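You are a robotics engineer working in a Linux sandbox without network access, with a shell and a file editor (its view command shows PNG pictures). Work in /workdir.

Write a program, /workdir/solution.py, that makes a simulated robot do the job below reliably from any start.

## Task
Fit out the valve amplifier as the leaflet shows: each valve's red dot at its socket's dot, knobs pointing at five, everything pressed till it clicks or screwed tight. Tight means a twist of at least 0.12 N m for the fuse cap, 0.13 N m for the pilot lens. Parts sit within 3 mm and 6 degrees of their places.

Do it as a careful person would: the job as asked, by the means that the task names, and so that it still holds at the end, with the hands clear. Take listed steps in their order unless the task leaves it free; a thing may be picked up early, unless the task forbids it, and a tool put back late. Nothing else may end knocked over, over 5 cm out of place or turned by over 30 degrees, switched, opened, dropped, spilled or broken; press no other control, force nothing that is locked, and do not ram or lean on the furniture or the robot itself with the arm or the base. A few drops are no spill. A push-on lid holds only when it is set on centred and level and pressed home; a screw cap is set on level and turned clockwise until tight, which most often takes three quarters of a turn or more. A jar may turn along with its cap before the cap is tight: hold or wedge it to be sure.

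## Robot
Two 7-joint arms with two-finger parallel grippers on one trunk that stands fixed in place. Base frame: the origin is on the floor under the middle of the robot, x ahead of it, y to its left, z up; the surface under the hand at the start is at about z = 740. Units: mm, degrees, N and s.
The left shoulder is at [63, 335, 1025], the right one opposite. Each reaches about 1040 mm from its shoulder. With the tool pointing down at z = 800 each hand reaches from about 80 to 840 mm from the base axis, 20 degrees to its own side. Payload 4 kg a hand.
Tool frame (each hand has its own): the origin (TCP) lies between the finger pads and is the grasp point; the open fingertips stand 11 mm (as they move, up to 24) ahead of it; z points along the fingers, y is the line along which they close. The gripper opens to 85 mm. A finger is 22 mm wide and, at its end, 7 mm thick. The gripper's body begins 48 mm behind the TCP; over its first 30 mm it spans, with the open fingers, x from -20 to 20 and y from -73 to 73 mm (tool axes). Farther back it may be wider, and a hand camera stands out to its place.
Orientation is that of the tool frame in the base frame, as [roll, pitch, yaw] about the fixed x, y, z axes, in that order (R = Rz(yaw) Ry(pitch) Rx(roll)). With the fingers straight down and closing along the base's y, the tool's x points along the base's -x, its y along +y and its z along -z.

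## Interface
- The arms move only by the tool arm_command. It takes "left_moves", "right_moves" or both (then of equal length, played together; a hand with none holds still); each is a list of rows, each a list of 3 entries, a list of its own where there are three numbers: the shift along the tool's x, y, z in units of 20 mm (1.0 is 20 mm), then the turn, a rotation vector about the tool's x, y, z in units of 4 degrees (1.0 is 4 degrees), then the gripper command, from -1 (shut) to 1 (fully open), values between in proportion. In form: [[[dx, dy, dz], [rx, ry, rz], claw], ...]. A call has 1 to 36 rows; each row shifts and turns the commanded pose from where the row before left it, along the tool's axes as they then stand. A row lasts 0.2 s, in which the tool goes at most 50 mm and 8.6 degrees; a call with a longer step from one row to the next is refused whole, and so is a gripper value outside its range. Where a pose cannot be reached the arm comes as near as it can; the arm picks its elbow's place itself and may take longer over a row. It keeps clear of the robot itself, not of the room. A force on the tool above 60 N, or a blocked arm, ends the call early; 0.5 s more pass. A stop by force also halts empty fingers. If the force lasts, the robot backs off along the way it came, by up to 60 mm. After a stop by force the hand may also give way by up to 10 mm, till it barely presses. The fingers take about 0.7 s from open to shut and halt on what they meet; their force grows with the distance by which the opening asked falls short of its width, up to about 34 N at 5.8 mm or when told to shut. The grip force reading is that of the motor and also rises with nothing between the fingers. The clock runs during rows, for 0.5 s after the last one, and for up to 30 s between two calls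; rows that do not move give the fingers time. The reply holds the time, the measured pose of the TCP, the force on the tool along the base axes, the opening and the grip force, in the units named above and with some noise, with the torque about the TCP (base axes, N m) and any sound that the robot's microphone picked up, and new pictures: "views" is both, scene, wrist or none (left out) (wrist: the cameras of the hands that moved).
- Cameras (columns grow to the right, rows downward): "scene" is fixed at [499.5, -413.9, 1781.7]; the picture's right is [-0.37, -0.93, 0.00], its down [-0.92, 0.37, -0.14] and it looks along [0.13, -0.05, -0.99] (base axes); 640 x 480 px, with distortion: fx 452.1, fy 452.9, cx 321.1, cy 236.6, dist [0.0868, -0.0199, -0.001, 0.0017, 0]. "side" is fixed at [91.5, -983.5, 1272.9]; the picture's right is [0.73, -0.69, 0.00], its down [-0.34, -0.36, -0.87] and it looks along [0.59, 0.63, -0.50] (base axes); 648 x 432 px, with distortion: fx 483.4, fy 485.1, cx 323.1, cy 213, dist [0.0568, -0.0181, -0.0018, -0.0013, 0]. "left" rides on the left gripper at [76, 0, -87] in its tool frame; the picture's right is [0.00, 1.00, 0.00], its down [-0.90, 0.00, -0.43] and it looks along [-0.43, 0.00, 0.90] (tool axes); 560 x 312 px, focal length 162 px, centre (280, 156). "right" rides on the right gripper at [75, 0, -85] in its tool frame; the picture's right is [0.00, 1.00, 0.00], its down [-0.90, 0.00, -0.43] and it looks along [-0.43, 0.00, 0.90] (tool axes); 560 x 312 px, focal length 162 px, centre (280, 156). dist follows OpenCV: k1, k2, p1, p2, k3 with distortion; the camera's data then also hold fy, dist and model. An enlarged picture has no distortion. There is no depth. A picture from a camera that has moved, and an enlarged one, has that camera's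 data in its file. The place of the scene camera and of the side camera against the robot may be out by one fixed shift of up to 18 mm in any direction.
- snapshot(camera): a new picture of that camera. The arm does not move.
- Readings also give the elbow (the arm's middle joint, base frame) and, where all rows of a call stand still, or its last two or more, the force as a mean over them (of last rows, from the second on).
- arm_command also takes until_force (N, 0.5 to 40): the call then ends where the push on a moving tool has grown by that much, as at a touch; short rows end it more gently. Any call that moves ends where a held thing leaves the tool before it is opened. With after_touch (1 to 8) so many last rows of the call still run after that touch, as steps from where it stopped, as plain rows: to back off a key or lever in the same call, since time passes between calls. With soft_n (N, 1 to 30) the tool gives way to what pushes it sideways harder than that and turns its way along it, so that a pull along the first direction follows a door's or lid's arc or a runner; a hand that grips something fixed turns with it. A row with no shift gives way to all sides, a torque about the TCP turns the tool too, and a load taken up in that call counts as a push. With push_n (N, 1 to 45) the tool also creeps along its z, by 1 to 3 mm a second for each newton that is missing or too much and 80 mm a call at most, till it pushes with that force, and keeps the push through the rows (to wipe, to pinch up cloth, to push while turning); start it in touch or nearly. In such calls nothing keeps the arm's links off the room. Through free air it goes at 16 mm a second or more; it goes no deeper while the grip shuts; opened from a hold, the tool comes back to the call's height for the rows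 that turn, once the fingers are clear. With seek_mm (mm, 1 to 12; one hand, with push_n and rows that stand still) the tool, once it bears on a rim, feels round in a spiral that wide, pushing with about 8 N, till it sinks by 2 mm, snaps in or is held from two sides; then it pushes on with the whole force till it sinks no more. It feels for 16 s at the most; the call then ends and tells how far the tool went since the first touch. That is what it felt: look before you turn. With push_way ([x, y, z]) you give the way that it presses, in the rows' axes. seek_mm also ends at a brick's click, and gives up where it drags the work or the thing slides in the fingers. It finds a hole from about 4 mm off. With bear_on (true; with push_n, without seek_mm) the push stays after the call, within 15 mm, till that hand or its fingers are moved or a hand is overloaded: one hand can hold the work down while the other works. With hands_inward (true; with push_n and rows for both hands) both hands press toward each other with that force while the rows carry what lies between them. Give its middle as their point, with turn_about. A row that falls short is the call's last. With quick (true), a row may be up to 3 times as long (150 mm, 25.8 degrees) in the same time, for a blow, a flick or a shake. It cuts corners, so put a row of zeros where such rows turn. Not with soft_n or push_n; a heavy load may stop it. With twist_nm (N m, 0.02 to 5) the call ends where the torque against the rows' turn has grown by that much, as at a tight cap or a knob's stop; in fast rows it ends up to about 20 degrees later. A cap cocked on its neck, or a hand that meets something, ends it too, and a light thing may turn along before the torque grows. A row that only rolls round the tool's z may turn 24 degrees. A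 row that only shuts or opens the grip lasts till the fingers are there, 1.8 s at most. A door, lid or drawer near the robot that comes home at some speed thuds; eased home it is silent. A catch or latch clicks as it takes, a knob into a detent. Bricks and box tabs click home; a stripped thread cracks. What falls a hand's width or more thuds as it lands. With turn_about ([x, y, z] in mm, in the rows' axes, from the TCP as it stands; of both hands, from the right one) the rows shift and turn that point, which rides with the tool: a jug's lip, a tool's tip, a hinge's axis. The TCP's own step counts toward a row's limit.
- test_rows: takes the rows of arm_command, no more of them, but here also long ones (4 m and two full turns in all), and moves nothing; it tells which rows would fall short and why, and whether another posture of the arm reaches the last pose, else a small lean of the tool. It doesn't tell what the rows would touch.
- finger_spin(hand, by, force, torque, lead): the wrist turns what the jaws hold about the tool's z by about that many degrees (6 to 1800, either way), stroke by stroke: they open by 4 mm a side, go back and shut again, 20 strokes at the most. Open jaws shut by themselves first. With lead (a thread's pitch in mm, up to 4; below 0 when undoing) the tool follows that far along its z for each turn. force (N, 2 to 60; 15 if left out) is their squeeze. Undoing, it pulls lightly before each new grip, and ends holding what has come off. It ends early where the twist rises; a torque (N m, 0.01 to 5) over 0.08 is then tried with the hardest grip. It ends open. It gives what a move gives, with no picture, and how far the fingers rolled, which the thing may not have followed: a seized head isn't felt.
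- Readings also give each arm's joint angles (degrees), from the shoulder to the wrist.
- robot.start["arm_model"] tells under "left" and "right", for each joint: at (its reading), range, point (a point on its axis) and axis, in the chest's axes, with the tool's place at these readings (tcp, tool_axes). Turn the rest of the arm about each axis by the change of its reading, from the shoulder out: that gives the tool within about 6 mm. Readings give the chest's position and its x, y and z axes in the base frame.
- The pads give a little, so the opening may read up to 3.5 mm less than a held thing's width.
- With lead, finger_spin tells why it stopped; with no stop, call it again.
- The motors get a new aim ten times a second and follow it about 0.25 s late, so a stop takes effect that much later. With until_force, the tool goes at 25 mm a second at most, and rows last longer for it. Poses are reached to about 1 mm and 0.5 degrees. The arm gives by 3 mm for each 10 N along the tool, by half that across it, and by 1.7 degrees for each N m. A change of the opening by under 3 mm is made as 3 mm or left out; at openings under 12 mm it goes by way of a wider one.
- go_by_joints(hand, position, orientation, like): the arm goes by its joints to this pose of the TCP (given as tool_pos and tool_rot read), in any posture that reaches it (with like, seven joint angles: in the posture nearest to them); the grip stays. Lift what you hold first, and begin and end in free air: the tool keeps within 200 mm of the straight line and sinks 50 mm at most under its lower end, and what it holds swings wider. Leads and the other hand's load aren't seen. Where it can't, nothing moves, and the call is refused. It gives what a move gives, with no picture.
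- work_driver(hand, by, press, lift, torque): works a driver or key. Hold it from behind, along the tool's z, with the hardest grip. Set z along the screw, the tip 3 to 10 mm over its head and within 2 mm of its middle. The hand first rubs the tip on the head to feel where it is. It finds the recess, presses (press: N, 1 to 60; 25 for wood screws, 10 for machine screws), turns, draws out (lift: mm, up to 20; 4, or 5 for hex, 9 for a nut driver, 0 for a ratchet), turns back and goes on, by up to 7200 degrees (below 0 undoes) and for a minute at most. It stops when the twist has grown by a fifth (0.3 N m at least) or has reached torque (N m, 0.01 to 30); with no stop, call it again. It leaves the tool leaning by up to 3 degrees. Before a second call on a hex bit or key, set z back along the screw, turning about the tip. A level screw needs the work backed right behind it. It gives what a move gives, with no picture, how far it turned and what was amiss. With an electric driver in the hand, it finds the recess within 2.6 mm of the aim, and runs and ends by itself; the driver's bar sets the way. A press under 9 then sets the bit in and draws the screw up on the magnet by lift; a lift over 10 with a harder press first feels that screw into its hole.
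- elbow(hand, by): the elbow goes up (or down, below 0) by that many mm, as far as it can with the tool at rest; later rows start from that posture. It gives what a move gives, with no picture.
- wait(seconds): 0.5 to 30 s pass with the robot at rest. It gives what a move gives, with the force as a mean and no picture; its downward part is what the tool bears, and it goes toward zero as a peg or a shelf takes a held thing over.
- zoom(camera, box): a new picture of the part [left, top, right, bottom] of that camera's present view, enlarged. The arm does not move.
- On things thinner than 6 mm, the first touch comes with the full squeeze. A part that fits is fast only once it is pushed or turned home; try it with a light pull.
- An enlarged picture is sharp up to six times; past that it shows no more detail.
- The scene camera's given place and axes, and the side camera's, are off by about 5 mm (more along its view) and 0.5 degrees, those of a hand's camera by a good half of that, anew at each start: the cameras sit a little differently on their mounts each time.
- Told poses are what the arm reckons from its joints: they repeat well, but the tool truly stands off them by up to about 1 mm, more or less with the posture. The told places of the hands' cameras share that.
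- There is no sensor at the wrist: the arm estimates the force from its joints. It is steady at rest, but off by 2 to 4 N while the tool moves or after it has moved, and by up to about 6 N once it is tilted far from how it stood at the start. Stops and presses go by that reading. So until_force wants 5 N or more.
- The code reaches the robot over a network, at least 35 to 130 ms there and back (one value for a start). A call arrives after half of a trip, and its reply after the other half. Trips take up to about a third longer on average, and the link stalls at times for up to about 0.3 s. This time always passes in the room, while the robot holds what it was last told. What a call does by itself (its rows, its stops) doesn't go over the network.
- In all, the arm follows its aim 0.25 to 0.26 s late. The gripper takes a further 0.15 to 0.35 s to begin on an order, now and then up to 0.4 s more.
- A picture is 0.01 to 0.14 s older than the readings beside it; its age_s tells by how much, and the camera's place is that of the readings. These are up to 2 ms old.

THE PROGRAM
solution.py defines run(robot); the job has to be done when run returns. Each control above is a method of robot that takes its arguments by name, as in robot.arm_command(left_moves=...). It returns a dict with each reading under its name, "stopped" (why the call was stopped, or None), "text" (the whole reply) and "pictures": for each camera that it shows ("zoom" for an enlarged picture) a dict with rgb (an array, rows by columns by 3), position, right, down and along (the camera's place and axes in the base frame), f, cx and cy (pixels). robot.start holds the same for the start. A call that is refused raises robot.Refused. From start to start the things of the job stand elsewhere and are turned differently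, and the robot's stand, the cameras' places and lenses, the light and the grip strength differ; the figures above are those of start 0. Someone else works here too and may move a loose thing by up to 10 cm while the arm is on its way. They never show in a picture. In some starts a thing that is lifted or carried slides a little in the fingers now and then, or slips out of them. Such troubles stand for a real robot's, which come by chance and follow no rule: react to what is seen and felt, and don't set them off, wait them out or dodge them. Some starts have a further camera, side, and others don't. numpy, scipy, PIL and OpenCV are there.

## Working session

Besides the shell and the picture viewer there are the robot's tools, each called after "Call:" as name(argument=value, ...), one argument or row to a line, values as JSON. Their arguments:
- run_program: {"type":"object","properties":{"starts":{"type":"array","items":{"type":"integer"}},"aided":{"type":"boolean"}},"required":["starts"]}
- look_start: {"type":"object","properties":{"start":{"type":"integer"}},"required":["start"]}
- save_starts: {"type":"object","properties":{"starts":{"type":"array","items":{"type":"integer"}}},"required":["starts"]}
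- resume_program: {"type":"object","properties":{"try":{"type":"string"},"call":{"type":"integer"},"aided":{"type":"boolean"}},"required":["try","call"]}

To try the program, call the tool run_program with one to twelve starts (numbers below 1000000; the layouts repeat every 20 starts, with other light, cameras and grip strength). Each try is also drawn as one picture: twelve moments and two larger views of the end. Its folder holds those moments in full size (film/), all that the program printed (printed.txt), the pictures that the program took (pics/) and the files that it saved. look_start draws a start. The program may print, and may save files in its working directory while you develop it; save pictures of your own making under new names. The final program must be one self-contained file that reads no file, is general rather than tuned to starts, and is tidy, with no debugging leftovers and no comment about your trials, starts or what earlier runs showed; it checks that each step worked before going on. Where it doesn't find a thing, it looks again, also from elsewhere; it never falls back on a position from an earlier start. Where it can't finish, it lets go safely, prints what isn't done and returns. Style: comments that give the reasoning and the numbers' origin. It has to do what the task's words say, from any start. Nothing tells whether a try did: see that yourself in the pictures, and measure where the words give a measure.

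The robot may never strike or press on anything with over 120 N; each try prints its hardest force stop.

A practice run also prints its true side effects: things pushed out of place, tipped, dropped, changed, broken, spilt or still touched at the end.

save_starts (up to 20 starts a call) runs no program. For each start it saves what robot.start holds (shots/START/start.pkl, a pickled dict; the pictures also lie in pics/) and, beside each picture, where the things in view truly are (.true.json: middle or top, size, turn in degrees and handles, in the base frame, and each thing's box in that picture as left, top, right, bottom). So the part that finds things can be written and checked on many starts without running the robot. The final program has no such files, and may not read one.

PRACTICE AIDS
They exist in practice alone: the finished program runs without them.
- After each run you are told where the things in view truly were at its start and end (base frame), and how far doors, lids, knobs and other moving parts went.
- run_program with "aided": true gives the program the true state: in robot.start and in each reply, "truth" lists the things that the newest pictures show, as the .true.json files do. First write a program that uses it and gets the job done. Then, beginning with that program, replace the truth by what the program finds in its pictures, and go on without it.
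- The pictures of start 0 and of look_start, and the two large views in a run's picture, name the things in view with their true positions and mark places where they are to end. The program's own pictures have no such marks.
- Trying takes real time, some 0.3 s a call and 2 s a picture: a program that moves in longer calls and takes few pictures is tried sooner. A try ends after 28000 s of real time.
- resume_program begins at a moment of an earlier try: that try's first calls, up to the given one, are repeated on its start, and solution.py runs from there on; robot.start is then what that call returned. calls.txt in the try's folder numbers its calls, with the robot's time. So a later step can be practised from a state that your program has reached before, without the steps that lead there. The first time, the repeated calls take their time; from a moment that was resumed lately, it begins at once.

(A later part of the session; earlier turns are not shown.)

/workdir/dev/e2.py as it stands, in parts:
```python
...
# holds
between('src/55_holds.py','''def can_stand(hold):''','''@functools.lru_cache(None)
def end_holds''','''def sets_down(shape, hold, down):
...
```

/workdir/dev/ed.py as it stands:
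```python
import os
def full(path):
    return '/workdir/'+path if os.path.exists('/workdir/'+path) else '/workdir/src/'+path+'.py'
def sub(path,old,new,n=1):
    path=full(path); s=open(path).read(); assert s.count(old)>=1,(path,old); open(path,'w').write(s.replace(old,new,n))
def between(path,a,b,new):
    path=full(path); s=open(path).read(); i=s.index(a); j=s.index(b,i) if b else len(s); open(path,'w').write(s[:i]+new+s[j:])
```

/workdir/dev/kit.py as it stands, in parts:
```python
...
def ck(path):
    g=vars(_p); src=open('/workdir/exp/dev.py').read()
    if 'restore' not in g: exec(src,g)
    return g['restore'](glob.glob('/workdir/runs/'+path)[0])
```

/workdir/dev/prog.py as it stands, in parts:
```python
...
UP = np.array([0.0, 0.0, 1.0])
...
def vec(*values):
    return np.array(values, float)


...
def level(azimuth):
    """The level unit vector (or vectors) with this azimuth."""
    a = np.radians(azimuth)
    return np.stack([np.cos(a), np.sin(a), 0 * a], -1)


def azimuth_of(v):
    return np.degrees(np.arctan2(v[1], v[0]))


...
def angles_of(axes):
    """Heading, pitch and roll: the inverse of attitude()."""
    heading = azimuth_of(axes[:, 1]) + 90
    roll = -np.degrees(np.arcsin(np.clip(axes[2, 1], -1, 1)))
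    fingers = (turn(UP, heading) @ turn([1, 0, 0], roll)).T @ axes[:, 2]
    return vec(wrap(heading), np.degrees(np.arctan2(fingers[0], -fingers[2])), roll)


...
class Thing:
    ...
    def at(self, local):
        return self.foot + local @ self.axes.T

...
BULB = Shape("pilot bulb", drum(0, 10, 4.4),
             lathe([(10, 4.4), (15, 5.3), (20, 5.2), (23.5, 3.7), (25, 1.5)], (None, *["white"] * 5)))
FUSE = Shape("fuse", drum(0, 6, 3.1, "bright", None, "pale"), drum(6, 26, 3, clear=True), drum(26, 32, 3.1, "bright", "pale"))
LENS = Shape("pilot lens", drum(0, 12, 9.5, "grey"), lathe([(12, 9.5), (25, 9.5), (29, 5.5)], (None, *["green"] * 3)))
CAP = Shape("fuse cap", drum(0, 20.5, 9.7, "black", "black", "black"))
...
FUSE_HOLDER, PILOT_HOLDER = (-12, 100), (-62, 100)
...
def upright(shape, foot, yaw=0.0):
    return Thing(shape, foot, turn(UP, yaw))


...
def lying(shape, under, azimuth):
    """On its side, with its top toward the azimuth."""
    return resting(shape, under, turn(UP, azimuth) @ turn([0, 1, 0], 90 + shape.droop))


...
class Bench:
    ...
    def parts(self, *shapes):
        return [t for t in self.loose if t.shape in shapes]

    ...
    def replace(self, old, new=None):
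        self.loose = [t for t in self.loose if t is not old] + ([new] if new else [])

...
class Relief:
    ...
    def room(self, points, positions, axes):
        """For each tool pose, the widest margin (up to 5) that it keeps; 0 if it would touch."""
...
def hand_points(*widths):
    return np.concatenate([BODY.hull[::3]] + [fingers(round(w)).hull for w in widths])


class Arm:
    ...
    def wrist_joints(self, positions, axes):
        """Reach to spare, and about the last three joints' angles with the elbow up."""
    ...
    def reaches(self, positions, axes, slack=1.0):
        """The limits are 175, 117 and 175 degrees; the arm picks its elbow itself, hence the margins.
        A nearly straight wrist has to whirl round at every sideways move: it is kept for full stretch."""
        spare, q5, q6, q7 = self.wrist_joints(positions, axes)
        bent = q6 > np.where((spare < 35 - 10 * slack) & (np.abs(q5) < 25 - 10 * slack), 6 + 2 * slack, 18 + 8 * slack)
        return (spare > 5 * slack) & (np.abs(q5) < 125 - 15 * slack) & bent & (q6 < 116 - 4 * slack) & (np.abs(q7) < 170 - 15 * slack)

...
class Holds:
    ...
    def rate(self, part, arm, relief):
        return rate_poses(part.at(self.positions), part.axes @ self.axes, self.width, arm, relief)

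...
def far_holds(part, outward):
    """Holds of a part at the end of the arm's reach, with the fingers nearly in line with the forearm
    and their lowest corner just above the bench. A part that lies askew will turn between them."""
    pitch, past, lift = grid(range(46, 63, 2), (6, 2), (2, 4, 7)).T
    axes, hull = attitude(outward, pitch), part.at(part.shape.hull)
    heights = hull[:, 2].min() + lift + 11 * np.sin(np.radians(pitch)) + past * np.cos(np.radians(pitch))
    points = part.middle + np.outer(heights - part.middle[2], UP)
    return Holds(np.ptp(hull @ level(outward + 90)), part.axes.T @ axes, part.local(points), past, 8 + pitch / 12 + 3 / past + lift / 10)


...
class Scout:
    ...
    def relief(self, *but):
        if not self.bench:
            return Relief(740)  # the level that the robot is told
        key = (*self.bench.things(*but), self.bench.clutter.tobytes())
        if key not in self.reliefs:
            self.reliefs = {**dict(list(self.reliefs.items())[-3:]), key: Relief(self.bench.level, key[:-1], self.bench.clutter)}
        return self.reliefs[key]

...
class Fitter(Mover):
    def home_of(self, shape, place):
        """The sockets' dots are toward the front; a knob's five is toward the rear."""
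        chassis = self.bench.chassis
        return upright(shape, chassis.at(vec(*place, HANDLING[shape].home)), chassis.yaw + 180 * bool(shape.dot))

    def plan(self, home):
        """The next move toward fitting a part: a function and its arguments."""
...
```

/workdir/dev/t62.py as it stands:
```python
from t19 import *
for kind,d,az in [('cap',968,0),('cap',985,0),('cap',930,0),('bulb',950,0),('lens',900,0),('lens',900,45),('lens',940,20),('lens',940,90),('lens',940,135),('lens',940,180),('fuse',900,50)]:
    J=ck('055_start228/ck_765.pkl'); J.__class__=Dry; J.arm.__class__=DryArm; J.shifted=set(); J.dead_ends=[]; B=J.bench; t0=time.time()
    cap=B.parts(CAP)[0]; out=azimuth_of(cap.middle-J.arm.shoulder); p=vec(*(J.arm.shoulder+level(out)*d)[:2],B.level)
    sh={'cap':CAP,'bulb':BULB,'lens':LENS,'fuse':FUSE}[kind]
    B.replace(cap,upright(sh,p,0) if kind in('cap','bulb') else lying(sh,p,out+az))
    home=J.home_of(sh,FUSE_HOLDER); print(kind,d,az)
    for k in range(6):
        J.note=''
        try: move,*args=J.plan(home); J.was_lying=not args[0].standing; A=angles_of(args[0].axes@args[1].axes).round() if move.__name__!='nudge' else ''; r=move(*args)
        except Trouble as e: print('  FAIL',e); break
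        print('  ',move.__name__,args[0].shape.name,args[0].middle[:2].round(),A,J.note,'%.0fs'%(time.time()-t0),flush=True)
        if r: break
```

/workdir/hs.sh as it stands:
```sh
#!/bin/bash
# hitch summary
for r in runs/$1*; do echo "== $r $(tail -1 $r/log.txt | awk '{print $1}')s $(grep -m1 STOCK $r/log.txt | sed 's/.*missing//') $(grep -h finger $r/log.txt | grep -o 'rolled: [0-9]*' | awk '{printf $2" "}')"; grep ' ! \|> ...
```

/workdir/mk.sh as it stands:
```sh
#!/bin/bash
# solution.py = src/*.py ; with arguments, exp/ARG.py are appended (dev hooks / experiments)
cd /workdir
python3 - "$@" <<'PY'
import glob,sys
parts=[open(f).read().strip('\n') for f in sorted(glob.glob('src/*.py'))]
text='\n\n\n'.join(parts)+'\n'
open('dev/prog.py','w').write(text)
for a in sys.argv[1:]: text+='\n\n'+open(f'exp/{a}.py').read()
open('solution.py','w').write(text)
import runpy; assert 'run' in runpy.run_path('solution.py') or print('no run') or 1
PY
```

```bash
cd /workdir/dev; cat > t63.py <<'E'
from t19 import *
for kind,d,az in [('lens',940,135),('fuse',930,50),('cap',985,0)]:
    J=ck('055_start228/ck_765.pkl'); B=J.bench; a=J.arm
    cap=B.parts(CAP)[0]; out=azimuth_of(cap.middle-J.arm.shoulder); p=vec(*(J.arm.shoulder+level(out)*d)[:2],B.level)
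    sh={'cap':CAP,'bulb':BULB,'lens':LENS,'fuse':FUSE}[kind]
    part=upright(sh,p,0) if kind in('cap','bulb') else lying(sh,p,out+az); B.replace(cap)
    H=far_holds(part,out); P,A=part.at(H.positions),part.axes@H.axes
    print(kind,H.width); c=H.rate(part,a,J.relief())[0]
    for i in range(0,len(P),6): print(angles_of(A[i]).round(),P[i].round(),np.array(a.wrist_joints(P[i],A[i])).round(),a.reaches(P[i],A[i]),a.reaches(P[i]+60*UP,A[i],.5),J.relief().room(hand_points(H.width),P[i:i+6],A[i:i+6]),c[i:i+6])
E
python3 t63.py
```

```text
lens 30.948309093416952
[-39.  46.  -0.] [ 784. -910.  766.] [29.  0. 22. -0.] False True [5. 5. 5. 5. 5. 5.] [inf inf inf inf inf inf]
[-39.  48.   0.] [ 784. -909.  766.] [36.  0. 17. -0.] False False [5. 5. 5. 5. 5. 5.] [inf inf inf inf inf inf]
[-39.  50.  -0.] [ 783. -909.  766.] [43.  0. 12. -0.] False False [5. 5. 5. 5. 5. 5.] [inf inf inf inf inf inf]
[-39.  52.   0.] [ 783. -909.  765.] [50. -0.  8.  0.] False False [5. 5. 5. 5. 5. 5.] [inf inf inf inf inf inf]
[-39.  54.  -0.] [ 783. -909.  765.] [55. -0.  3.  0.] False False [5. 5. 5. 5. 5. 5.] [inf inf inf inf inf inf]
[-39.  56.   0.] [ 782. -908.  764.] [  61. -180.    1.  180.] False False [5. 5. 5. 5. 5. 5.] [inf inf inf inf inf inf]
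[-39.  58.   0.] [ 782. -908.  764.] [  66.  180.    5. -180.] False False [5. 5. 5. 5. 5. 5.] [inf inf inf inf inf inf]
[-39.  60.   0.] [ 782. -908.  763.] [  70.  180.    9. -180.] False False [5. 5. 5. 5. 5. 5.] [inf inf inf inf inf inf]
[-39.  62.   0.] [ 782. -908.  763.] [  74.  180.   12. -180.] False False [5. 5. 5. 5. 5. 5.] [inf inf inf inf inf inf]
fuse 28.401178538670734
[-39.  46.  -0.] [ 776. -903.  766.] [39.  0. 19. -0.] False True [3. 5. 5. 3. 5. 5.] [inf inf inf inf inf inf]
[-39.  48.   0.] [ 776. -903.  766.] [47.  0. 14. -0.] False False [3. 5. 5. 3. 5. 5.] [inf inf inf inf inf inf]
[-39.  50.  -0.] [ 775. -903.  766.] [53.  0.  9. -0.] False False [3. 5. 5. 3. 5. 5.] [inf inf inf inf inf inf]
[-39.  52.   0.] [ 775. -902.  765.] [60.  0.  5. -0.] False False [3. 5. 5. 3. 5. 5.] [inf inf inf inf inf inf]
[-39.  54.  -0.] [ 775. -902.  765.] [66. -0.  1.  0.] False False [3. 5. 5. 3. 5. 5.] [inf inf inf inf inf inf]
[-39.  56.   0.] [ 774. -902.  764.] [  71. -180.    3.  180.] False False [3. 5. 5. 3. 5. 5.] [inf inf inf inf inf inf]
[-39.  58.   0.] [ 774. -902.  764.] [  76.  180.    7. -180.] False False [3. 5. 5. 3. 5. 5.] [inf inf inf inf inf inf]
[-39.  60.   0.] [ 774. -902.  763.] [  80.  180.   11. -180.] False False [3. 5. 5. 3. 5. 5.] [inf inf inf inf inf inf]
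[-39.  62.   0.] [ 774. -901.  763.] [ 84. 180.  15. 180.] False False [3. 5. 5. 3. 5. 5.] [inf inf inf inf inf inf]
cap 19.378757626937954
[-39.  46.  -0.] [ 819. -937.  767.] [-15.   0.  41.  -0.] False False [3. 5. 5. 3. 5. 5.] [inf inf inf inf inf inf]
[-39.  48.   0.] [ 818. -937.  766.] [-8.  0. 38. -0.] False False [3. 5. 5. 3. 5. 5.] [inf inf inf inf inf inf]
[-39.  50.  -0.] [ 818. -937.  766.] [-1.  0. 35. -0.] False False [3. 5. 5. 3. 5. 5.] [inf inf inf inf inf inf]
[-39.  52.   0.] [ 818. -937.  766.] [ 5.  0. 25. -0.] True True [3. 5. 5. 3. 5. 5.] [4.1 2.8 2.8 4.1 2.8 2.8]
[-39.  54.  -0.] [ 817. -936.  765.] [11. -0. 18.  0.] True True [3. 5. 5. 3. 5. 5.] [4.1 2.8 2.8 4.1 2.8 2.8]
[-39.  56.  -0.] [ 817. -936.  765.] [17.  0. 13. -0.] True True [3. 5. 5. 3. 5. 5.] [4.1 2.8 2.8 4.1 2.8 2.8]
[-39.  58.  -0.] [ 817. -936.  764.] [22.  0.  8. -0.] False True [3. 5. 5. 3. 5. 5.] [inf 2.8 2.8 inf inf inf]
[-39.  60.  -0.] [ 817. -936.  764.] [26.  0.  4. -0.] False False [3. 5. 5. 3. 5. 5.] [inf inf inf inf inf inf]
[-39.  62.  -0.] [ 816. -935.  763.] [  30.  180.    1. -180.] False False [3. 5. 5. 3. 5. 5.] [inf inf inf inf inf inf]
```

```bash
cd /workdir/dev; python3 - <<'E'
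from ed import *
sub('55_holds','range(46, 63, 2)','range(24, 60, 2)')
sub('50_arm','(spare < 35 - 10 * slack)','(spare < 60 - 35 * slack)')
E
cd ..; ./mk.sh dev job; cd dev; python3 t62.py
```

```text
cap 968 0
   restage fuse cap [ 816. -935.] [-39.  48.   0.]  A[66. 48.  0.] o39 at[ 444. -570.] 1s
   install fuse cap [ 444. -570.] [-30.   0.  -0.]  A[-0.  0. -0.] o40 1s
cap 985 0
  FAIL the arm has no way there
cap 930 0
   restage fuse cap [ 786. -911.] [-60.  44.  -0.]  A[60. 44. -0.] o40 at[ 444. -570.] 1s
   install fuse cap [ 444. -570.] [-30.   0.  -0.]  A[-0.  0. -0.] o40 1s
bulb 950 0
   restage pilot bulb [ 802. -924.] [-45.  44.  -0.]  A[60. 44. -0.] o30 at[ 444. -570.] 1s
   install pilot bulb [ 444. -570.] [-30. -12.  -0.]  A[120. -12.  -0.] o22 2s
lens 900 0
   restage pilot lens [ 763. -893.] [-39.  32.   0.]  A[-135.   32.    0.] o39 at[ 444. -570.] 2s
   restage pilot lens [ 444. -570.] [-135.  -28.   -0.]  A[-150.   62.   -0.] o39 at[ 444. -570.] 4s
   install pilot lens [ 444. -570.] [-30.   0.  -0.]  A[-0.  0. -0.] o39 4s
lens 900 45
   restage pilot lens [ 763. -893.] [-39.  32.   0.]  A[36. 32.  0.] o51 at[ 444. -570.] 1s
   restage pilot lens [ 444. -570.] [ 81. -28.  -0.]  A[-150.   62.   -0.] o39 at[ 444. -570.] 2s
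   install pilot lens [ 444. -570.] [-30.   0.  -0.]  A[-0.  0. -0.] o39 3s
lens 940 20
   restage pilot lens [ 794. -918.] [-39.  40.   0.]  A[51. 40.  0.] o46 at[ 444. -570.] 1s
   restage pilot lens [ 444. -570.] [ 71. -28.  -0.]  A[-150.   62.   -0.] o39 at[ 444. -570.] 2s
   install pilot lens [ 444. -570.] [-30.   0.  -0.]  A[-0.  0. -0.] o39 3s
lens 940 90
   restage pilot lens [ 794. -918.] [-39.  40.  -0.]  A[-15.   0.   0.] o49 at[ 444. -570.] 0s
   restage pilot lens [ 444. -570.] [ 75. -28.  -0.]  A[-150.   62.   -0.] o39 at[ 444. -570.] 2s
   install pilot lens [ 444. -570.] [-30.   0.  -0.]  A[-0.  0. -0.] o39 3s
lens 940 135
   restage pilot lens [ 794. -918.] [-39.  40.   0.]  A[96. 40.  0.] o51 at[ 444. -570.] 0s
   restage pilot lens [ 444. -570.] [-129.  -28.   -0.]  A[-150.   62.   -0.] o39 at[ 444. -570.] 2s
   install pilot lens [ 444. -570.] [-30.   0.  -0.]  A[-0.  0. -0.] o39 3s
lens 940 180
   restage pilot lens [ 794. -918.] [-39.  45.  15.]  A[105. -45.  -0.] o39 at[ 444. -570.] 1s
   install pilot lens [ 444. -570.] [-30.   0.  -0.]  A[-0.  0. -0.] o39 1s
fuse 900 50
   restage fuse [ 763. -893.] [-39.  32.   0.]  A[21. 32.  0.] o48 at[ 444. -570.] 1s
   restage fuse [ 444. -570.] [ 71. -45.  -0.]  A[60. 45. -0.] o26 at[ 444. -570.] 1s
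   restage fuse [ 444. -570.] [-30.   0.  -0.]  A[-30.   0.  -0.] o26 at[ 444. -570.] 3s
   restage fuse [ 444. -570.] [-30.   0.  -0.]  A[-30.   0.  -0.] o26 at[ 444. -570.] 3s
   restage fuse [ 444. -570.] [-30.   0.  -0.]  A[-30.   0.  -0.] o26 at[ 444. -570.] 4s
   restage fuse [ 444. -570.] [-30.   0.  -0.]  A[-30.   0.  -0.] o26 at[ 444. -570.] 5s
```

```bash
cd /workdir/dev; cat > t64.py <<'E'
from t19 import *
import traceback
for d in (972,978,985,992):
    J=ck('055_start228/ck_765.pkl'); J.__class__=Dry; J.arm.__class__=DryArm; J.shifted=set(); J.dead_ends=[]; B=J.bench; t0=time.time()
    cap=B.parts(CAP)[0]; out=azimuth_of(cap.middle-J.arm.shoulder); p=vec(*(J.arm.shoulder+level(out)*d)[:2],B.level)
    B.replace(cap,upright(CAP,p,0)); home=J.home_of(CAP,FUSE_HOLDER); J.note=''
    try: move,*args=J.plan(home); J.was_lying=False; print(d,angles_of(args[0].axes@args[1].axes).round()); r=move(*args)
    except Trouble as e: print('  FAIL',e,[f.name for f in traceback.extract_tb(e.__traceback__)])
E
python3 t64.py
```

```text
972 [-39.  48.   0.]
978 [-39.  50.  -0.]
985 [-39.  52.   0.]
  FAIL the arm has no way there ['<module>', 'restage', 'put_down', 'travel']
992 [-39.  56.  -0.]
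  FAIL the arm has no way there ['<module>', 'restage', 'put_down', 'travel']
```

```bash
cd /workdir; echo "055_start228 765" > dev/resume.txt; ./mk.sh dev job
```

```text
(no output)
```

Call:
resume_program(
  try="055_start228",
  call=765,
  aided=true,
)

```text
start 228: the program ran to its end; ended at 1974 s after 146 calls; force stops 0; side effects: none; picture: runs/056_start228/film.png
truly, at the start (base frame, mm): glass fuse middle [598.0, -739.0, 760.0], turned -94.0 degrees; pilot bulb middle [622.0, -683.0, 752.0], turned 72.0 degrees; guard rail middle [779.0, -192.0, 814.0], turned -7.0 degrees; guard rail middle [827.0, -198.0, 814.0], turned -7.0 degrees; rectifier valve middle [671.0, -72.0, 756.0], turned 90.0 degrees; power valve middle [668.0, -127.0, 756.0], turned 121.0 degrees; power valve middle [499.0, -121.0, 756.0], turned -82.0 degrees; preamp valve middle [705.0, -245.0, 782.0], turned -120.0 degrees; shield can middle [430.0, -299.0, 754.0], turned -86.0 degrees; preamp valve middle [645.0, -287.0, 750.0], turned 81.0 degrees; shield can middle [535.0, -343.0, 754.0], turned -120.0 degrees; preamp valve middle [540.0, -210.0, 750.0], turned 3.0 degrees; shield can middle [573.0, -634.0, 754.0], turned 142.0 degrees; pointer knob middle [531.0, -421.0, 750.0], turned 148.0 degrees; pointer knob middle [582.0, -507.0, 750.0], turned -127.0 degrees; pointer knob middle [515.0, -560.0, 750.0], turned -169.0 degrees
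truly, at the end (base frame, mm): glass fuse middle [729.0, -389.0, 798.0], turned -63.0 degrees; pilot bulb middle [679.0, -390.0, 806.0], turned 56.0 degrees; guard rail middle [741.0, -657.0, 844.0], turned -90.0 degrees; guard rail middle [740.0, -323.0, 844.0], turned -90.0 degrees; rectifier valve middle [795.0, -443.0, 838.0], turned -90.0 degrees; power valve middle [795.0, -494.0, 845.0], turned -91.0 degrees; power valve middle [795.0, -545.0, 845.0], turned -89.0 degrees; preamp valve middle [734.0, -470.0, 823.0], turned -90.0 degrees; shield can middle [734.0, -470.0, 826.0], turned 31.0 degrees; preamp valve middle [734.0, -574.0, 823.0], turned -90.0 degrees; shield can middle [734.0, -522.0, 826.0], turned 27.0 degrees; preamp valve middle [734.0, -522.0, 823.0], turned -90.0 degrees; shield can middle [734.0, -574.0, 826.0], turned -90.0 degrees; pointer knob middle [677.0, -590.0, 808.0], turned -90.0 degrees; pointer knob middle [677.0, -460.0, 808.0], turned -90.0 degrees; pointer knob middle [677.0, -525.0, 808.0], turned -90.0 degrees
```

```bash
cd /workdir; head -40 runs/056_start228/log.txt | cut -c1-220; head -20 runs/056_start228/elbow.txt
```

```text
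 481 765 > fit_part fuse cap [ 727.4 -389.9  806.8] yaw-0.0 s0.00
 483 765 > restage fuse cap [ 815.9 -935.2  750.1] yaw0.0 s1.61 ([-10.7   8.6  28.6], A[-38.7  48.    0. ], 19.38, 39.38)
 483 765 > grasp fuse cap [ 815.9 -935.2  750.1] yaw0.0 s1.61 ([-10.7   8.6  28.6], A[-38.7  48.    0. ], 19.38, 39.38)
 486 771       arm_co {'until_force': 8} [ 804.8 -926.6  768.6] F [ 2.2 -2.   1. ] w 39.6 []
 486 772 > put_down
 489 775       elbow {'hand': 'right', 'by': 300} [ 654.  -785.   815.3] F [ 3.5 -2.1  1.3] w 19.7 ['right hand out of reach, approached as far as the arm can: row 1']
 491 780 INHAND fuse cap A [66.6 47.9  0.2] w 19.7 [] yaw 105
 492 781       arm_co {'until_force': 5} [ 438.6 -584.3  769. ] F [ 5.8 -0.7  2.3] w 19.7 ['stopped in row 17 (right hand): the force on the tool changed by as much as was asked; the commanded pose now ']
 493 784 > examine fuse cap [ 444.3 -569.9  750.1] yaw105.0 s0.00
 494 786 < examine fuse cap [ 443.7 -571.   750.1] yaw105.0 s1.76
 495 786 > install fuse cap [ 443.7 -571.   750.1] yaw105.0 s1.76 ([ 0.  0. 34.], A[-135.    0.    0.], 19.50, 39.50) fuse cap [ 727.4 -389.9  806.8] yaw-0.0 s0.00
 495 786 > grasp fuse cap [ 443.7 -571.   750.1] yaw105.0 s1.76 ([ 0.  0. 34.], A[-135.    0.    0.], 19.50, 39.50)
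 497 790 > examine fuse cap [ 443.7 -571.   750.1] yaw105.0 s1.76
 498 792 < examine fuse cap [ 444.  -571.   750.1] yaw105.0 s1.76
 499 796       arm_co {'until_force': 8} [ 443.9 -570.5  773.6] F [ 0.4 -0.7 -0.6] w 39.1 []
 502 799 INHAND fuse cap A [-0.  -0.1  0.1] w 19.2 [] yaw 135
 502 800       arm_co {'until_force': 8} [ 727.5 -390.3  853.2] F [ 0.5 -2.   1. ] w 19.2 []
 504 801       arm_co {'until_force': 6.0} [ 727.6 -390.1  831.8] F [ 3.1 -1.2  0.7] w 19.2 ['stopped in row 13 (right hand): the force on the tool changed by as much as was asked; the commanded pose now ']
 529 804       finger {'hand': 'right', 'by': 720, 'force': 15, 'torque': 0.2, 'lead': 1} [ 727.4 -391.   834.7] F [ 0.9 -0.7  0.7] w 29.5 ['fingers rolled: 682.0', 'strokes: 6', 'stopped: the twist at the wrist rose to 
 530 807 > inspect fuse cap [ 727.4 -389.9  806.8] yaw-0.0 s0.00
 532 809 < inspect fuse cap [ 727.2 -390.   806.8] yaw-0.0 s0.00
 532 809 < install True
 532 809 > fit_part knob [ 674.3 -459.9  808. ] yaw-0.0 s0.00
 532 809 > install knob [ 579.3 -506.1  750.5] yaw-36.9 s1.73 [T  [ 2.7 -0.9 -0.5] y-127.0 t0] ([ 0.   0.  38.8], A[0. 0. 0.], 12, 32.00) knob [ 674.3 -459.9  808. ] yaw-0.0 s0.00
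 532 809 > grasp knob [ 579.3 -506.1  750.5] yaw-36.9 s1.73 [T  [ 2.7 -0.9 -0.5] y-127.0 t0] ([ 0.   0.  38.8], A[0. 0. 0.], 12, 32.00)
 534 814       arm_co {'until_force': 8} [ 578.8 -506.   778.3] F [ 2.8 -1.4  0.4] w 32.4 []
 536 817 INHAND knob A [-0.2  0.1 -0.1] w 12.0 [(array([ 3.1,  0.7, -0.2]), -90.0, 0)] yaw -0
 536 818       arm_co {'until_force': 8} [ 673.7 -459.9  852.2] F [2.5 0.4 1.3] w 12.0 []
 538 819 MOVED pointer knob [677.0, -459.0, 825.0] -90.0 0 -> [678.0, -460.0, 809.0] -90.0 0
 538 819       arm_co {'until_force': 6.0} [ 674.  -459.9  836.5] F [ 0.1 -1.1  5.6] w 12.0 []
 540 820       arm_co {'push_n': 18, 'soft_n': 2} [ 673.7 -460.3  835.2] F [ 0.7 -1.6 17.3] w 12.0 ['heard: snap']
 543 824 > inspect knob [ 674.3 -459.9  808. ] yaw-0.0 s0.00 [T  [ 2.7 -0.1  0. ] y-90.0 t0]
 543 826 < inspect knob [ 674.2 -459.9  808. ] yaw-0.7 s0.00 [T  [ 2.8 -0.1  0. ] y-90.0 t0]
 543 826 < install True
 543 826 > fit_part knob [ 674.3 -524.9  808. ] yaw-0.0 s0.00
 544 826 > install knob [ 514.1 -557.9  750.5] yaw-78.9 s1.70 [T  [ 0.9 -2.1 -0.5] y-169.0 t0] ([ 0.   0.  38.8], A[0. 0. 0.], 12, 32.00) knob [ 674.3 -524.9  808. ] yaw-0.0 s0.00
 544 826 > grasp knob [ 514.1 -557.9  750.5] yaw-78.9 s1.70 [T  [ 0.9 -2.1 -0.5] y-169.0 t0] ([ 0.   0.  38.8], A[0. 0. 0.], 12, 32.00)
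 546 831       arm_co {'until_force': 8} [ 514.5 -558.3  778.9] F [1.5 0.9 1.7] w 32.4 []
 548 834 INHAND knob A [-0.2  0.3  0.1] w 12.0 [(array([ 3. ,  0.7, -0.3]), -90.0, 1)] yaw -0
 548 835       arm_co {'until_force': 8} [ 675.1 -524.9  852.4] F [ 1.  -1.6  1. ] w 12.0 []
766 arm_command 716.3 -861.8 840.0 -29.9 25.1 0.2 360.0 -599.0 1147.9 -41.1 73.0 -1.2 22.0 -4.2 60.4 12.4
767 arm_command 787.5 -913.5 811.3 -37.0 43.1 -0.1 378.0 -595.0 1102.1 -39.1 79.4 1.4 22.4 -4.5 35.2 4.6
768 arm_command 805.5 -926.6 810.6 -38.9 47.7 -0.1 384.0 -593.0 1078.9 -38.3 82.6 3.4 18.4 -4.1 31.3 1.0
769 arm_command 805.2 -926.2 791.3 -38.7 48.2 -0.1 385.0 -592.9 1073.0 -38.2 83.4 3.3 20.4 -4.1 28.0 1.1
771 arm_command 804.8 -926.6 768.6 -38.8 48.2 -0.1 386.0 -593.9 1056.0 -38.2 85.7 3.3 19.1 -4.2 26.9 1.1
772 arm_command 804.9 -926.6 768.6 -38.8 48.2 -0.1 386.0 -593.9 1056.0 -38.2 85.7 3.3 19.1 -4.2 26.9 1.1
773 arm_command 740.3 -865.5 816.1 -19.9 47.9 0.1 283.0 -654.2 1175.1 -54.5 69.5 -25.9 55.0 -2.4 15.4 36.5
774 arm_command 654.4 -785.5 815.5 4.4 48.2 0.2 156.2 -716.1 1161.1 -74.9 71.8 -51.3 70.8 9.7 24.0 60.0
775 elbow 654.0 -785.0 815.3 4.4 48.2 0.2 245.1 -649.0 1228.1 -59.0 61.3 -13.2 71.9 -58.0 34.5 105.3
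776 arm_command 567.5 -704.8 815.5 29.3 48.2 0.0 200.8 -663.1 1240.0 -66.2 59.5 -15.7 77.5 -46.1 52.1 119.5
777 arm_command 481.2 -624.1 815.2 54.2 48.1 0.0 185.2 -664.0 1249.1 -68.5 58.1 -16.8 81.5 -33.0 65.7 131.7
778 arm_command 438.1 -582.7 815.3 66.2 47.5 0.1 188.2 -654.9 1258.9 -67.6 56.3 -16.3 85.5 -27.6 69.3 138.1
779 arm_command 438.6 -582.8 796.1 66.6 47.9 0.2 192.2 -664.0 1243.7 -67.5 58.9 -16.2 84.6 -27.2 68.5 139.1
781 arm_command 438.6 -584.3 769.0 66.6 47.9 0.2 197.1 -675.0 1224.1 -67.5 62.0 -16.2 84.0 -26.8 66.5 140.4
782 arm_command 438.6 -584.2 769.0 66.6 47.9 0.2 197.1 -675.0 1224.1 -67.5 62.0 -16.2 84.0 -26.8 66.5 140.4
783 arm_command 438.6 -584.2 769.0 66.6 47.9 0.2 197.1 -675.0 1224.1 -67.5 62.0 -16.2 84.0 -26.8 66.5 140.4
784 arm_command 438.5 -583.9 790.9 66.6 47.9 0.2 192.2 -667.0 1239.9 -67.7 59.5 -16.6 84.4 -26.8 68.1 139.2
785 arm_command 398.9 -594.9 847.6 29.6 15.2 -0.3 195.1 -488.0 1391.1 -48.0 29.5 1.2 111.6 -25.4 38.4 98.6
787 arm_command 398.9 -594.9 847.5 29.7 15.2 -0.3 195.1 -488.0 1391.1 -48.0 29.5 1.1 111.6 -25.3 38.4 98.6
788 arm_command 443.9 -570.8 809.3 -30.0 0.2 -0.1 321.1 -392.7 1349.1 -12.3 39.2 30.1 104.5 -27.4 43.4 27.0
```

```bash
cd /workdir; cat > ok.py <<'E'
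# ok.py: judge runs from the pasted 'truly at the end' is not available on disk; list files instead
E
rm ok.py; ls runs/056_start228; cat runs/056_start228/printed.txt | tail -3; cp -r src src_bak2
```

```text
calls.txt
ck_809.pkl
ck_826.pkl
ck_843.pkl
ck_860.pkl
ck_885.pkl
ck_911.pkl
elbow.txt
film
film.png
log.txt
pics
printed.txt
solution.py
```

Call:
run_program(
  starts=[236,237,238,239,240,241,242,243],
)

```text
start 236: the program ran to its end; ended at 1637 s after 716 calls; force stops 0; side effects: none; picture: runs/057_start236/film.png
truly, at the start (base frame, mm): pilot bulb middle [584.0, -857.0, 752.0], turned -58.0 degrees; guard rail middle [797.0, -176.0, 814.0], turned 2.0 degrees; guard rail middle [845.0, -174.0, 814.0], turned 2.0 degrees; rectifier valve middle [705.0, -189.0, 791.0], turned -65.0 degrees; power valve middle [656.0, -112.0, 756.0], turned 131.0 degrees; power valve middle [470.0, -145.0, 756.0], turned 40.0 degrees; preamp valve middle [703.0, -286.0, 750.0], turned 81.0 degrees; shield can middle [410.0, -390.0, 754.0], turned 170.0 degrees; preamp valve middle [645.0, -245.0, 782.0], turned -45.0 degrees; shield can middle [742.0, -126.0, 754.0], turned 128.0 degrees; preamp valve middle [541.0, -226.0, 750.0], turned 1.0 degrees; shield can middle [602.0, -323.0, 754.0], turned 52.0 degrees; pointer knob middle [493.0, -489.0, 750.0], turned 27.0 degrees; pointer knob middle [553.0, -509.0, 750.0], turned -119.0 degrees; pointer knob middle [480.0, -617.0, 750.0], turned 80.0 degrees; fuse cap middle [572.0, -440.0, 750.0], turned -9.0 degrees
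truly, at the end (base frame, mm): pilot bulb middle [678.0, -390.0, 806.0], turned -12.0 degrees; guard rail middle [741.0, -657.0, 844.0], turned -90.0 degrees; guard rail middle [740.0, -323.0, 844.0], turned -90.0 degrees; rectifier valve middle [795.0, -443.0, 838.0], turned -90.0 degrees; power valve middle [795.0, -494.0, 845.0], turned -90.0 degrees; power valve middle [795.0, -545.0, 845.0], turned -91.0 degrees; preamp valve middle [734.0, -574.0, 823.0], turned -90.0 degrees; shield can middle [734.0, -574.0, 826.0], turned 179.0 degrees; preamp valve middle [734.0, -470.0, 823.0], turned -90.0 degrees; shield can middle [734.0, -470.0, 826.0], turned 61.0 degrees; preamp valve middle [735.0, -522.0, 823.0], turned -90.0 degrees; shield can middle [734.0, -522.0, 826.0], turned 61.0 degrees; pointer knob middle [677.0, -525.0, 808.0], turned -90.0 degrees; pointer knob middle [677.0, -460.0, 808.0], turned -88.0 degrees; pointer knob middle [677.0, -590.0, 808.0], turned -90.0 degrees; fuse cap middle [728.0, -390.0, 807.0], turned 12.0 degrees

start 237: the program ran to its end; ended at 1418 s after 622 calls; force stops 0; side effects: none; picture: runs/057_start237/film.png
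truly, at the start (base frame, mm): glass fuse middle [619.0, -713.0, 760.0], turned -108.0 degrees; pilot bulb middle [469.0, -665.0, 752.0], turned -127.0 degrees; guard rail middle [798.0, -203.0, 814.0], turned 14.0 degrees; guard rail middle [845.0, -191.0, 814.0], turned 14.0 degrees; rectifier valve middle [721.0, -141.0, 783.0], turned -121.0 degrees; power valve middle [646.0, -124.0, 756.0], turned -111.0 degrees; power valve middle [422.0, -264.0, 756.0], turned 7.0 degrees; preamp valve middle [712.0, -259.0, 782.0], turned -121.0 degrees; shield can middle [529.0, -469.0, 754.0], turned -23.0 degrees; preamp valve middle [652.0, -258.0, 782.0], turned -46.0 degrees; shield can middle [502.0, -393.0, 754.0], turned 21.0 degrees; preamp valve middle [592.0, -257.0, 782.0], turned -76.0 degrees; shield can middle [573.0, -345.0, 754.0], turned -83.0 degrees; pointer knob middle [561.0, -531.0, 750.0], turned 176.0 degrees; pointer knob middle [571.0, -599.0, 750.0], turned 100.0 degrees; pointer knob middle [462.0, -514.0, 750.0], turned 12.0 degrees
truly, at the end (base frame, mm): glass fuse middle [728.0, -389.0, 798.0], turned -78.0 degrees; pilot bulb middle [679.0, -390.0, 806.0], turned -81.0 degrees; guard rail middle [740.0, -656.0, 844.0], turned 90.0 degrees; guard rail middle [740.0, -322.0, 844.0], turned 90.0 degrees; rectifier valve middle [795.0, -443.0, 838.0], turned -90.0 degrees; power valve middle [795.0, -494.0, 845.0], turned -90.0 degrees; power valve middle [795.0, -545.0, 845.0], turned -89.0 degrees; preamp valve middle [734.0, -574.0, 823.0], turned -90.0 degrees; shield can middle [734.0, -522.0, 826.0], turned 89.0 degrees; preamp valve middle [734.0, -470.0, 823.0], turned -90.0 degrees; shield can middle [734.0, -470.0, 826.0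], turned 43.0 degrees; preamp valve middle [734.0, -522.0, 823.0], turned -89.0 degrees; shield can middle [734.0, -574.0, 826.0], turned -73.0 degrees; pointer knob middle [677.0, -460.0, 808.0], turned -90.0 degrees; pointer knob middle [677.0, -590.0, 808.0], turned -90.0 degrees; pointer knob middle [677.0, -525.0, 808.0], turned -90.0 degrees

start 238: the program ran to its end; ended at 1531 s after 687 calls; force stops 0; side effects: none; picture: runs/057_start238/film.png
truly, at the start (base frame, mm): glass fuse middle [739.0, -792.0, 760.0], turned -116.0 degrees; pilot bulb middle [607.0, -469.0, 752.0], turned -131.0 degrees; guard rail middle [791.0, -210.0, 814.0], turned 0.0 degrees; guard rail middle [839.0, -210.0, 814.0], turned 0.0 degrees; rectifier valve middle [730.0, -140.0, 756.0], turned -99.0 degrees; power valve middle [636.0, -86.0, 756.0], turned -14.0 degrees; power valve middle [567.0, -109.0, 756.0], turned -33.0 degrees; preamp valve middle [705.0, -245.0, 782.0], turned -120.0 degrees; shield can middle [562.0, -411.0, 754.0], turned -18.0 degrees; preamp valve middle [645.0, -245.0, 782.0], turned -45.0 degrees; shield can middle [505.0, -526.0, 754.0], turned -99.0 degrees; preamp valve middle [497.0, -203.0, 750.0], turned 152.0 degrees; shield can middle [463.0, -416.0, 754.0], turned 39.0 degrees; pointer knob middle [559.0, -530.0, 750.0], turned 43.0 degrees; pointer knob middle [594.0, -587.0, 750.0], turned 100.0 degrees; pointer knob middle [572.0, -727.0, 750.0], turned -32.0 degrees
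truly, at the end (base frame, mm): pilot bulb middle [678.0, -390.0, 806.0], turned -116.0 degrees; guard rail middle [741.0, -657.0, 844.0], turned -90.0 degrees; guard rail middle [740.0, -323.0, 844.0], turned -90.0 degrees; rectifier valve middle [795.0, -443.0, 838.0], turned -91.0 degrees; power valve middle [795.0, -494.0, 845.0], turned -88.0 degrees; power valve middle [795.0, -545.0, 845.0], turned -90.0 degrees; preamp valve middle [734.0, -522.0, 823.0], turned -91.0 degrees; shield can middle [734.0, -574.0, 826.0], turned -45.0 degrees; preamp valve middle [734.0, -470.0, 823.0], turned -90.0 degrees; shield can middle [734.0, -522.0, 826.0], turned -92.0 degrees; preamp valve middle [734.0, -574.0, 823.0], turned -90.0 degrees; shield can middle [734.0, -470.0, 826.0], turned -74.0 degrees; pointer knob middle [677.0, -590.0, 808.0], turned -90.0 degrees; pointer knob middle [677.0, -525.0, 808.0], turned -90.0 degrees; pointer knob middle [677.0, -460.0, 808.0], turned -90.0 degrees; fuse cap middle [728.0, -390.0, 807.0], turned -68.0 degrees

start 239: the program ran to its end; ended at 1477 s after 641 calls; force stops 0; side effects: none; picture: runs/057_start239/film.png
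truly, at the start (base frame, mm): pilot bulb middle [770.0, -845.0, 752.0], turned -135.0 degrees; guard rail middle [791.0, -180.0, 814.0], turned 2.0 degrees; guard rail middle [839.0, -178.0, 814.0], turned 2.0 degrees; rectifier valve middle [709.0, -150.0, 791.0], turned -65.0 degrees; power valve middle [649.0, -151.0, 798.0], turned -130.0 degrees; power valve middle [505.0, -232.0, 756.0], turned -179.0 degrees; preamp valve middle [710.0, -206.0, 782.0], turned -120.0 degrees; shield can middle [430.0, -452.0, 754.0], turned -7.0 degrees; preamp valve middle [650.0, -207.0, 782.0], turned -45.0 degrees; shield can middle [472.0, -358.0, 754.0], turned 6.0 degrees; preamp valve middle [592.0, -265.0, 750.0], turned -169.0 degrees; shield can middle [542.0, -417.0, 754.0], turned 111.0 degrees; pointer knob middle [550.0, -525.0, 750.0], turned -44.0 degrees; pointer knob middle [569.0, -652.0, 750.0], turned -34.0 degrees; pointer knob middle [433.0, -657.0, 750.0], turned 103.0 degrees; fuse cap middle [597.0, -581.0, 750.0], turned 127.0 degrees
truly, at the end (base frame, mm): pilot bulb middle [678.0, -390.0, 806.0], turned -76.0 degrees; guard rail middle [741.0, -657.0, 844.0], turned -90.0 degrees; guard rail middle [740.0, -323.0, 844.0], turned -90.0 degrees; rectifier valve middle [795.0, -443.0, 838.0], turned -89.0 degrees; power valve middle [795.0, -545.0, 845.0], turned -90.0 degrees; power valve middle [795.0, -494.0, 845.0], turned -90.0 degrees; preamp valve middle [734.0, -522.0, 823.0], turned -91.0 degrees; shield can middle [734.0, -522.0, 826.0], turned 91.0 degrees; preamp valve middle [734.0, -470.0, 823.0], turned -90.0 degrees; shield can middle [734.0, -470.0, 826.0], turned 43.0 degrees; preamp valve middle [734.0, -574.0, 823.0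], turned -90.0 degrees; shield can middle [734.0, -574.0, 826.0], turned 60.0 degrees; pointer knob middle [677.0, -460.0, 808.0], turned -90.0 degrees; pointer knob middle [677.0, -525.0, 808.0], turned -90.0 degrees; pointer knob middle [677.0, -590.0, 808.0], turned -90.0 degrees; fuse cap middle [728.0, -390.0, 807.0], turned 162.0 degrees

start 240: the program ran to its end; ended at 1738 s after 702 calls; force stops 0; side effects: none; picture: runs/057_start240/film.png
truly, at the start (base frame, mm): pilot bulb middle [451.0, -706.0, 752.0], turned -8.0 degrees; guard rail middle [805.0, -179.0, 814.0], turned 0.0 degrees; guard rail middle [853.0, -180.0, 814.0], turned 0.0 degrees; rectifier valve middle [717.0, -192.0, 791.0], turned -65.0 degrees; power valve middle [657.0, -192.0, 798.0], turned -130.0 degrees; power valve middle [488.0, -140.0, 756.0], turned 52.0 degrees; preamp valve middle [716.0, -248.0, 782.0], turned -120.0 degrees; shield can middle [535.0, -373.0, 754.0], turned -19.0 degrees; preamp valve middle [656.0, -248.0, 782.0], turned -45.0 degrees; shield can middle [504.0, -288.0, 754.0], turned 133.0 degrees; preamp valve middle [522.0, -233.0, 750.0], turned 163.0 degrees; shield can middle [559.0, -447.0, 754.0], turned 109.0 degrees; pointer knob middle [519.0, -527.0, 750.0], turned 77.0 degrees; pointer knob middle [586.0, -546.0, 750.0], turned 44.0 degrees; pointer knob middle [466.0, -533.0, 750.0], turned -35.0 degrees; fuse cap middle [522.0, -744.0, 750.0], turned 67.0 degrees
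truly, at the end (base frame, mm): pilot bulb middle [678.0, -390.0, 806.0], turned -26.0 degrees; guard rail middle [741.0, -657.0, 844.0], turned -90.0 degrees; guard rail middle [739.0, -323.0, 844.0], turned -90.0 degrees; rectifier valve middle [795.0, -443.0, 838.0], turned -90.0 degrees; power valve middle [795.0, -545.0, 845.0], turned -90.0 degrees; power valve middle [795.0, -494.0, 845.0], turned -90.0 degrees; preamp valve middle [734.0, -522.0, 823.0], turned -90.0 degrees; shield can middle [734.0, -470.0, 826.0], turned -94.0 degrees; preamp valve middle [734.0, -470.0, 823.0], turned -90.0 degrees; shield can middle [734.0, -522.0, 826.0], turned 46.0 degrees; preamp valve middle [734.0, -574.0, 823.0], turned -90.0 degrees; shield can middle [734.0, -574.0, 826.0], turned 76.0 degrees; pointer knob middle [677.0, -525.0, 808.0], turned -89.0 degrees; pointer knob middle [677.0, -590.0, 808.0], turned -90.0 degrees; pointer knob middle [677.0, -460.0, 807.0], turned -88.0 degrees; fuse cap middle [728.0, -390.0, 807.0], turned -60.0 degrees

start 241: the program ran to its end; ended at 1715 s after 729 calls; force stops 0; side effects: none; picture: runs/057_start241/film.png
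truly, at the start (base frame, mm): glass fuse middle [605.0, -702.0, 760.0], turned -100.0 degrees; pilot bulb middle [651.0, -697.0, 752.0], turned -67.0 degrees; guard rail middle [774.0, -175.0, 814.0], turned -16.0 degrees; guard rail middle [820.0, -189.0, 814.0], turned -16.0 degrees; rectifier valve middle [638.0, -114.0, 756.0], turned 64.0 degrees; power valve middle [610.0, -180.0, 798.0], turned -133.0 degrees; power valve middle [552.0, -131.0, 756.0], turned -87.0 degrees; preamp valve middle [709.0, -248.0, 750.0], turned -176.0 degrees; shield can middle [494.0, -375.0, 754.0], turned 112.0 degrees; preamp valve middle [608.0, -236.0, 782.0], turned -48.0 degrees; shield can middle [578.0, -353.0, 754.0], turned -51.0 degrees; preamp valve middle [495.0, -206.0, 750.0], turned 176.0 degrees; shield can middle [475.0, -612.0, 754.0], turned 8.0 degrees; pointer knob middle [569.0, -486.0, 750.0], turned -54.0 degrees; pointer knob middle [512.0, -533.0, 750.0], turned 108.0 degrees; pointer knob middle [599.0, -549.0, 750.0], turned 174.0 degrees
truly, at the end (base frame, mm): glass fuse middle [728.0, -390.0, 798.0], turned -75.0 degrees; pilot bulb middle [678.0, -390.0, 806.0], turned 23.0 degrees; guard rail middle [740.0, -658.0, 844.0], turned -90.0 degrees; guard rail middle [740.0, -323.0, 844.0], turned -90.0 degrees; rectifier valve middle [795.0, -443.0, 838.0], turned -90.0 degrees; power valve middle [795.0, -545.0, 845.0], turned -90.0 degrees; power valve middle [795.0, -494.0, 845.0], turned -89.0 degrees; preamp valve middle [734.0, -574.0, 823.0], turned -89.0 degrees; shield can middle [734.0, -522.0, 826.0], turned 27.0 degrees; preamp valve middle [734.0, -470.0, 823.0], turned -90.0 degrees; shield can middle [734.0, -574.0, 826.0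], turned -77.0 degrees; preamp valve middle [734.0, -522.0, 823.0], turned -90.0 degrees; shield can middle [734.0, -470.0, 826.0], turned 50.0 degrees; pointer knob middle [677.0, -460.0, 808.0], turned -90.0 degrees; pointer knob middle [677.0, -590.0, 808.0], turned -90.0 degrees; pointer knob middle [677.0, -525.0, 808.0], turned -90.0 degrees

start 242: the program ran to its end; ended at 1838 s after 784 calls; force stops 0; side effects: none; picture: runs/057_start242/film.png
truly, at the start (base frame, mm): glass fuse middle [577.0, -702.0, 760.0], turned -81.0 degrees; pilot bulb middle [475.0, -680.0, 752.0], turned -28.0 degrees; guard rail middle [713.0, -210.0, 814.0], turned 5.0 degrees; guard rail middle [761.0, -206.0, 814.0], turned 5.0 degrees; rectifier valve middle [624.0, -153.0, 756.0], turned -86.0 degrees; power valve middle [563.0, -117.0, 756.0], turned -85.0 degrees; power valve middle [451.0, -188.0, 756.0], turned 147.0 degrees; preamp valve middle [592.0, -294.0, 750.0], turned 89.0 degrees; shield can middle [587.0, -435.0, 754.0], turned 130.0 degrees; preamp valve middle [562.0, -247.0, 782.0], turned -58.0 degrees; shield can middle [443.0, -420.0, 754.0], turned -44.0 degrees; preamp valve middle [484.0, -283.0, 750.0], turned -116.0 degrees; shield can middle [592.0, -508.0, 754.0], turned -20.0 degrees; pointer knob middle [493.0, -587.0, 750.0], turned -13.0 degrees; pointer knob middle [572.0, -609.0, 750.0], turned 114.0 degrees; pointer knob middle [415.0, -580.0, 750.0], turned -160.0 degrees
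truly, at the end (base frame, mm): glass fuse middle [728.0, -390.0, 798.0], turned -51.0 degrees; pilot bulb middle [678.0, -390.0, 806.0], turned 17.0 degrees; guard rail middle [741.0, -656.0, 844.0], turned -90.0 degrees; guard rail middle [741.0, -322.0, 844.0], turned -90.0 degrees; rectifier valve middle [795.0, -443.0, 838.0], turned -90.0 degrees; power valve middle [795.0, -545.0, 845.0], turned -90.0 degrees; power valve middle [795.0, -494.0, 845.0], turned -91.0 degrees; preamp valve middle [734.0, -574.0, 823.0], turned -91.0 degrees; shield can middle [734.0, -522.0, 826.0], turned 44.0 degrees; preamp valve middle [734.0, -470.0, 823.0], turned -90.0 degrees; shield can middle [734.0, -470.0, 826.0], turned -74.0 degrees; preamp valve middle [734.0, -522.0, 823.0], turned -90.0 degrees; shield can middle [734.0, -574.0, 826.0], turned -90.0 degrees; pointer knob middle [677.0, -525.0, 808.0], turned -89.0 degrees; pointer knob middle [677.0, -590.0, 808.0], turned -89.0 degrees; pointer knob middle [677.0, -460.0, 808.0], turned -90.0 degrees

start 243: the program ran to its end; ended at 1790 s after 724 calls; force stops 0; side effects: none; picture: runs/057_start243/film.png
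truly, at the start (base frame, mm): glass fuse middle [626.0, -714.0, 760.0], turned -99.0 degrees; pilot bulb middle [565.0, -598.0, 752.0], turned 113.0 degrees; guard rail middle [794.0, -208.0, 814.0], turned 11.0 degrees; guard rail middle [841.0, -199.0, 814.0], turned 11.0 degrees; rectifier valve middle [661.0, -129.0, 756.0], turned -119.0 degrees; power valve middle [646.0, -193.0, 798.0], turned -129.0 degrees; power valve middle [474.0, -172.0, 756.0], turned -108.0 degrees; preamp valve middle [707.0, -248.0, 782.0], turned -119.0 degrees; shield can middle [607.0, -539.0, 754.0], turned -96.0 degrees; preamp valve middle [647.0, -249.0, 782.0], turned -44.0 degrees; shield can middle [549.0, -498.0, 754.0], turned -160.0 degrees; preamp valve middle [508.0, -273.0, 750.0], turned -37.0 degrees; shield can middle [564.0, -406.0, 754.0], turned 7.0 degrees; pointer knob middle [483.0, -480.0, 750.0], turned -73.0 degrees; pointer knob middle [608.0, -637.0, 750.0], turned -166.0 degrees; pointer knob middle [493.0, -715.0, 750.0], turned 80.0 degrees
truly, at the end (base frame, mm): glass fuse middle [728.0, -390.0, 798.0], turned -69.0 degrees; pilot bulb middle [678.0, -390.0, 806.0], turned 138.0 degrees; guard rail middle [740.0, -657.0, 844.0], turned 90.0 degrees; guard rail middle [740.0, -323.0, 844.0], turned 90.0 degrees; rectifier valve middle [795.0, -443.0, 838.0], turned -90.0 degrees; power valve middle [795.0, -545.0, 845.0], turned -90.0 degrees; power valve middle [795.0, -494.0, 845.0], turned -89.0 degrees; preamp valve middle [734.0, -522.0, 823.0], turned -90.0 degrees; shield can middle [734.0, -574.0, 826.0], turned 44.0 degrees; preamp valve middle [734.0, -470.0, 823.0], turned -90.0 degrees; shield can middle [734.0, -522.0, 826.0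], turned -120.0 degrees; preamp valve middle [734.0, -574.0, 823.0], turned -90.0 degrees; shield can middle [734.0, -470.0, 826.0], turned 49.0 degrees; pointer knob middle [677.0, -460.0, 808.0], turned -90.0 degrees; pointer knob middle [677.0, -590.0, 808.0], turned -90.0 degrees; pointer knob middle [677.0, -525.0, 808.0], turned -90.0 degrees
```

```bash
cd /workdir; ./hs.sh 057; for r in runs/057*; do echo $r $(grep -v '^$' $r/printed.txt | head -3 | cut -c1-200); done
```

```text
== runs/057_start236 835s  {} 682 691 
302 > nudge preamp [703.7 -286.3 750.8] L168
== runs/057_start237 756s  {} 683 720 2 
== runs/057_start238 782s  {} 683 682 
120 > nudge rectifier [728.7 -140.1 756.5] L-18
601 ! grasp the knob is no longer where it was
== runs/057_start239 750s  {} 682 710 
== runs/057_start240 930s  {} 720 152 720 144 
395 arm_co {} [548.4 -447. 814.8] F [-1.3 2.4 -0.8] w 0.0 [stopped in row 6 (right hand): 
395 ! put_down stopped in row 6 (right hand): the held thing left the tool; the commanded 
395 ! restage stopped in row 6 (right hand): the held thing left the tool; the commanded p
395 > recover stopped in row 6 (right hand): the held thing left the tool; the commanded p
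== runs/057_start241 858s  {} 682 720 143 
298 > nudge preamp [708.6 -248.1 750.8] L-90
== runs/057_start242 908s  {} 682 711 
337 > nudge rack [570.2 -217.9 751. ] yaw166.7
357 ! grasp the preamp is no longer where it was
== runs/057_start243 955s  {} 720 720 370 0 683 682 
396 ! grasp the shield can is no longer where it was
531 ! grasp the pilot lens is no longer where it was
556 ! install the pilot lens did not come tight
runs/057_start236
runs/057_start237
runs/057_start238
runs/057_start239
runs/057_start240
runs/057_start241
runs/057_start242
runs/057_start243
```

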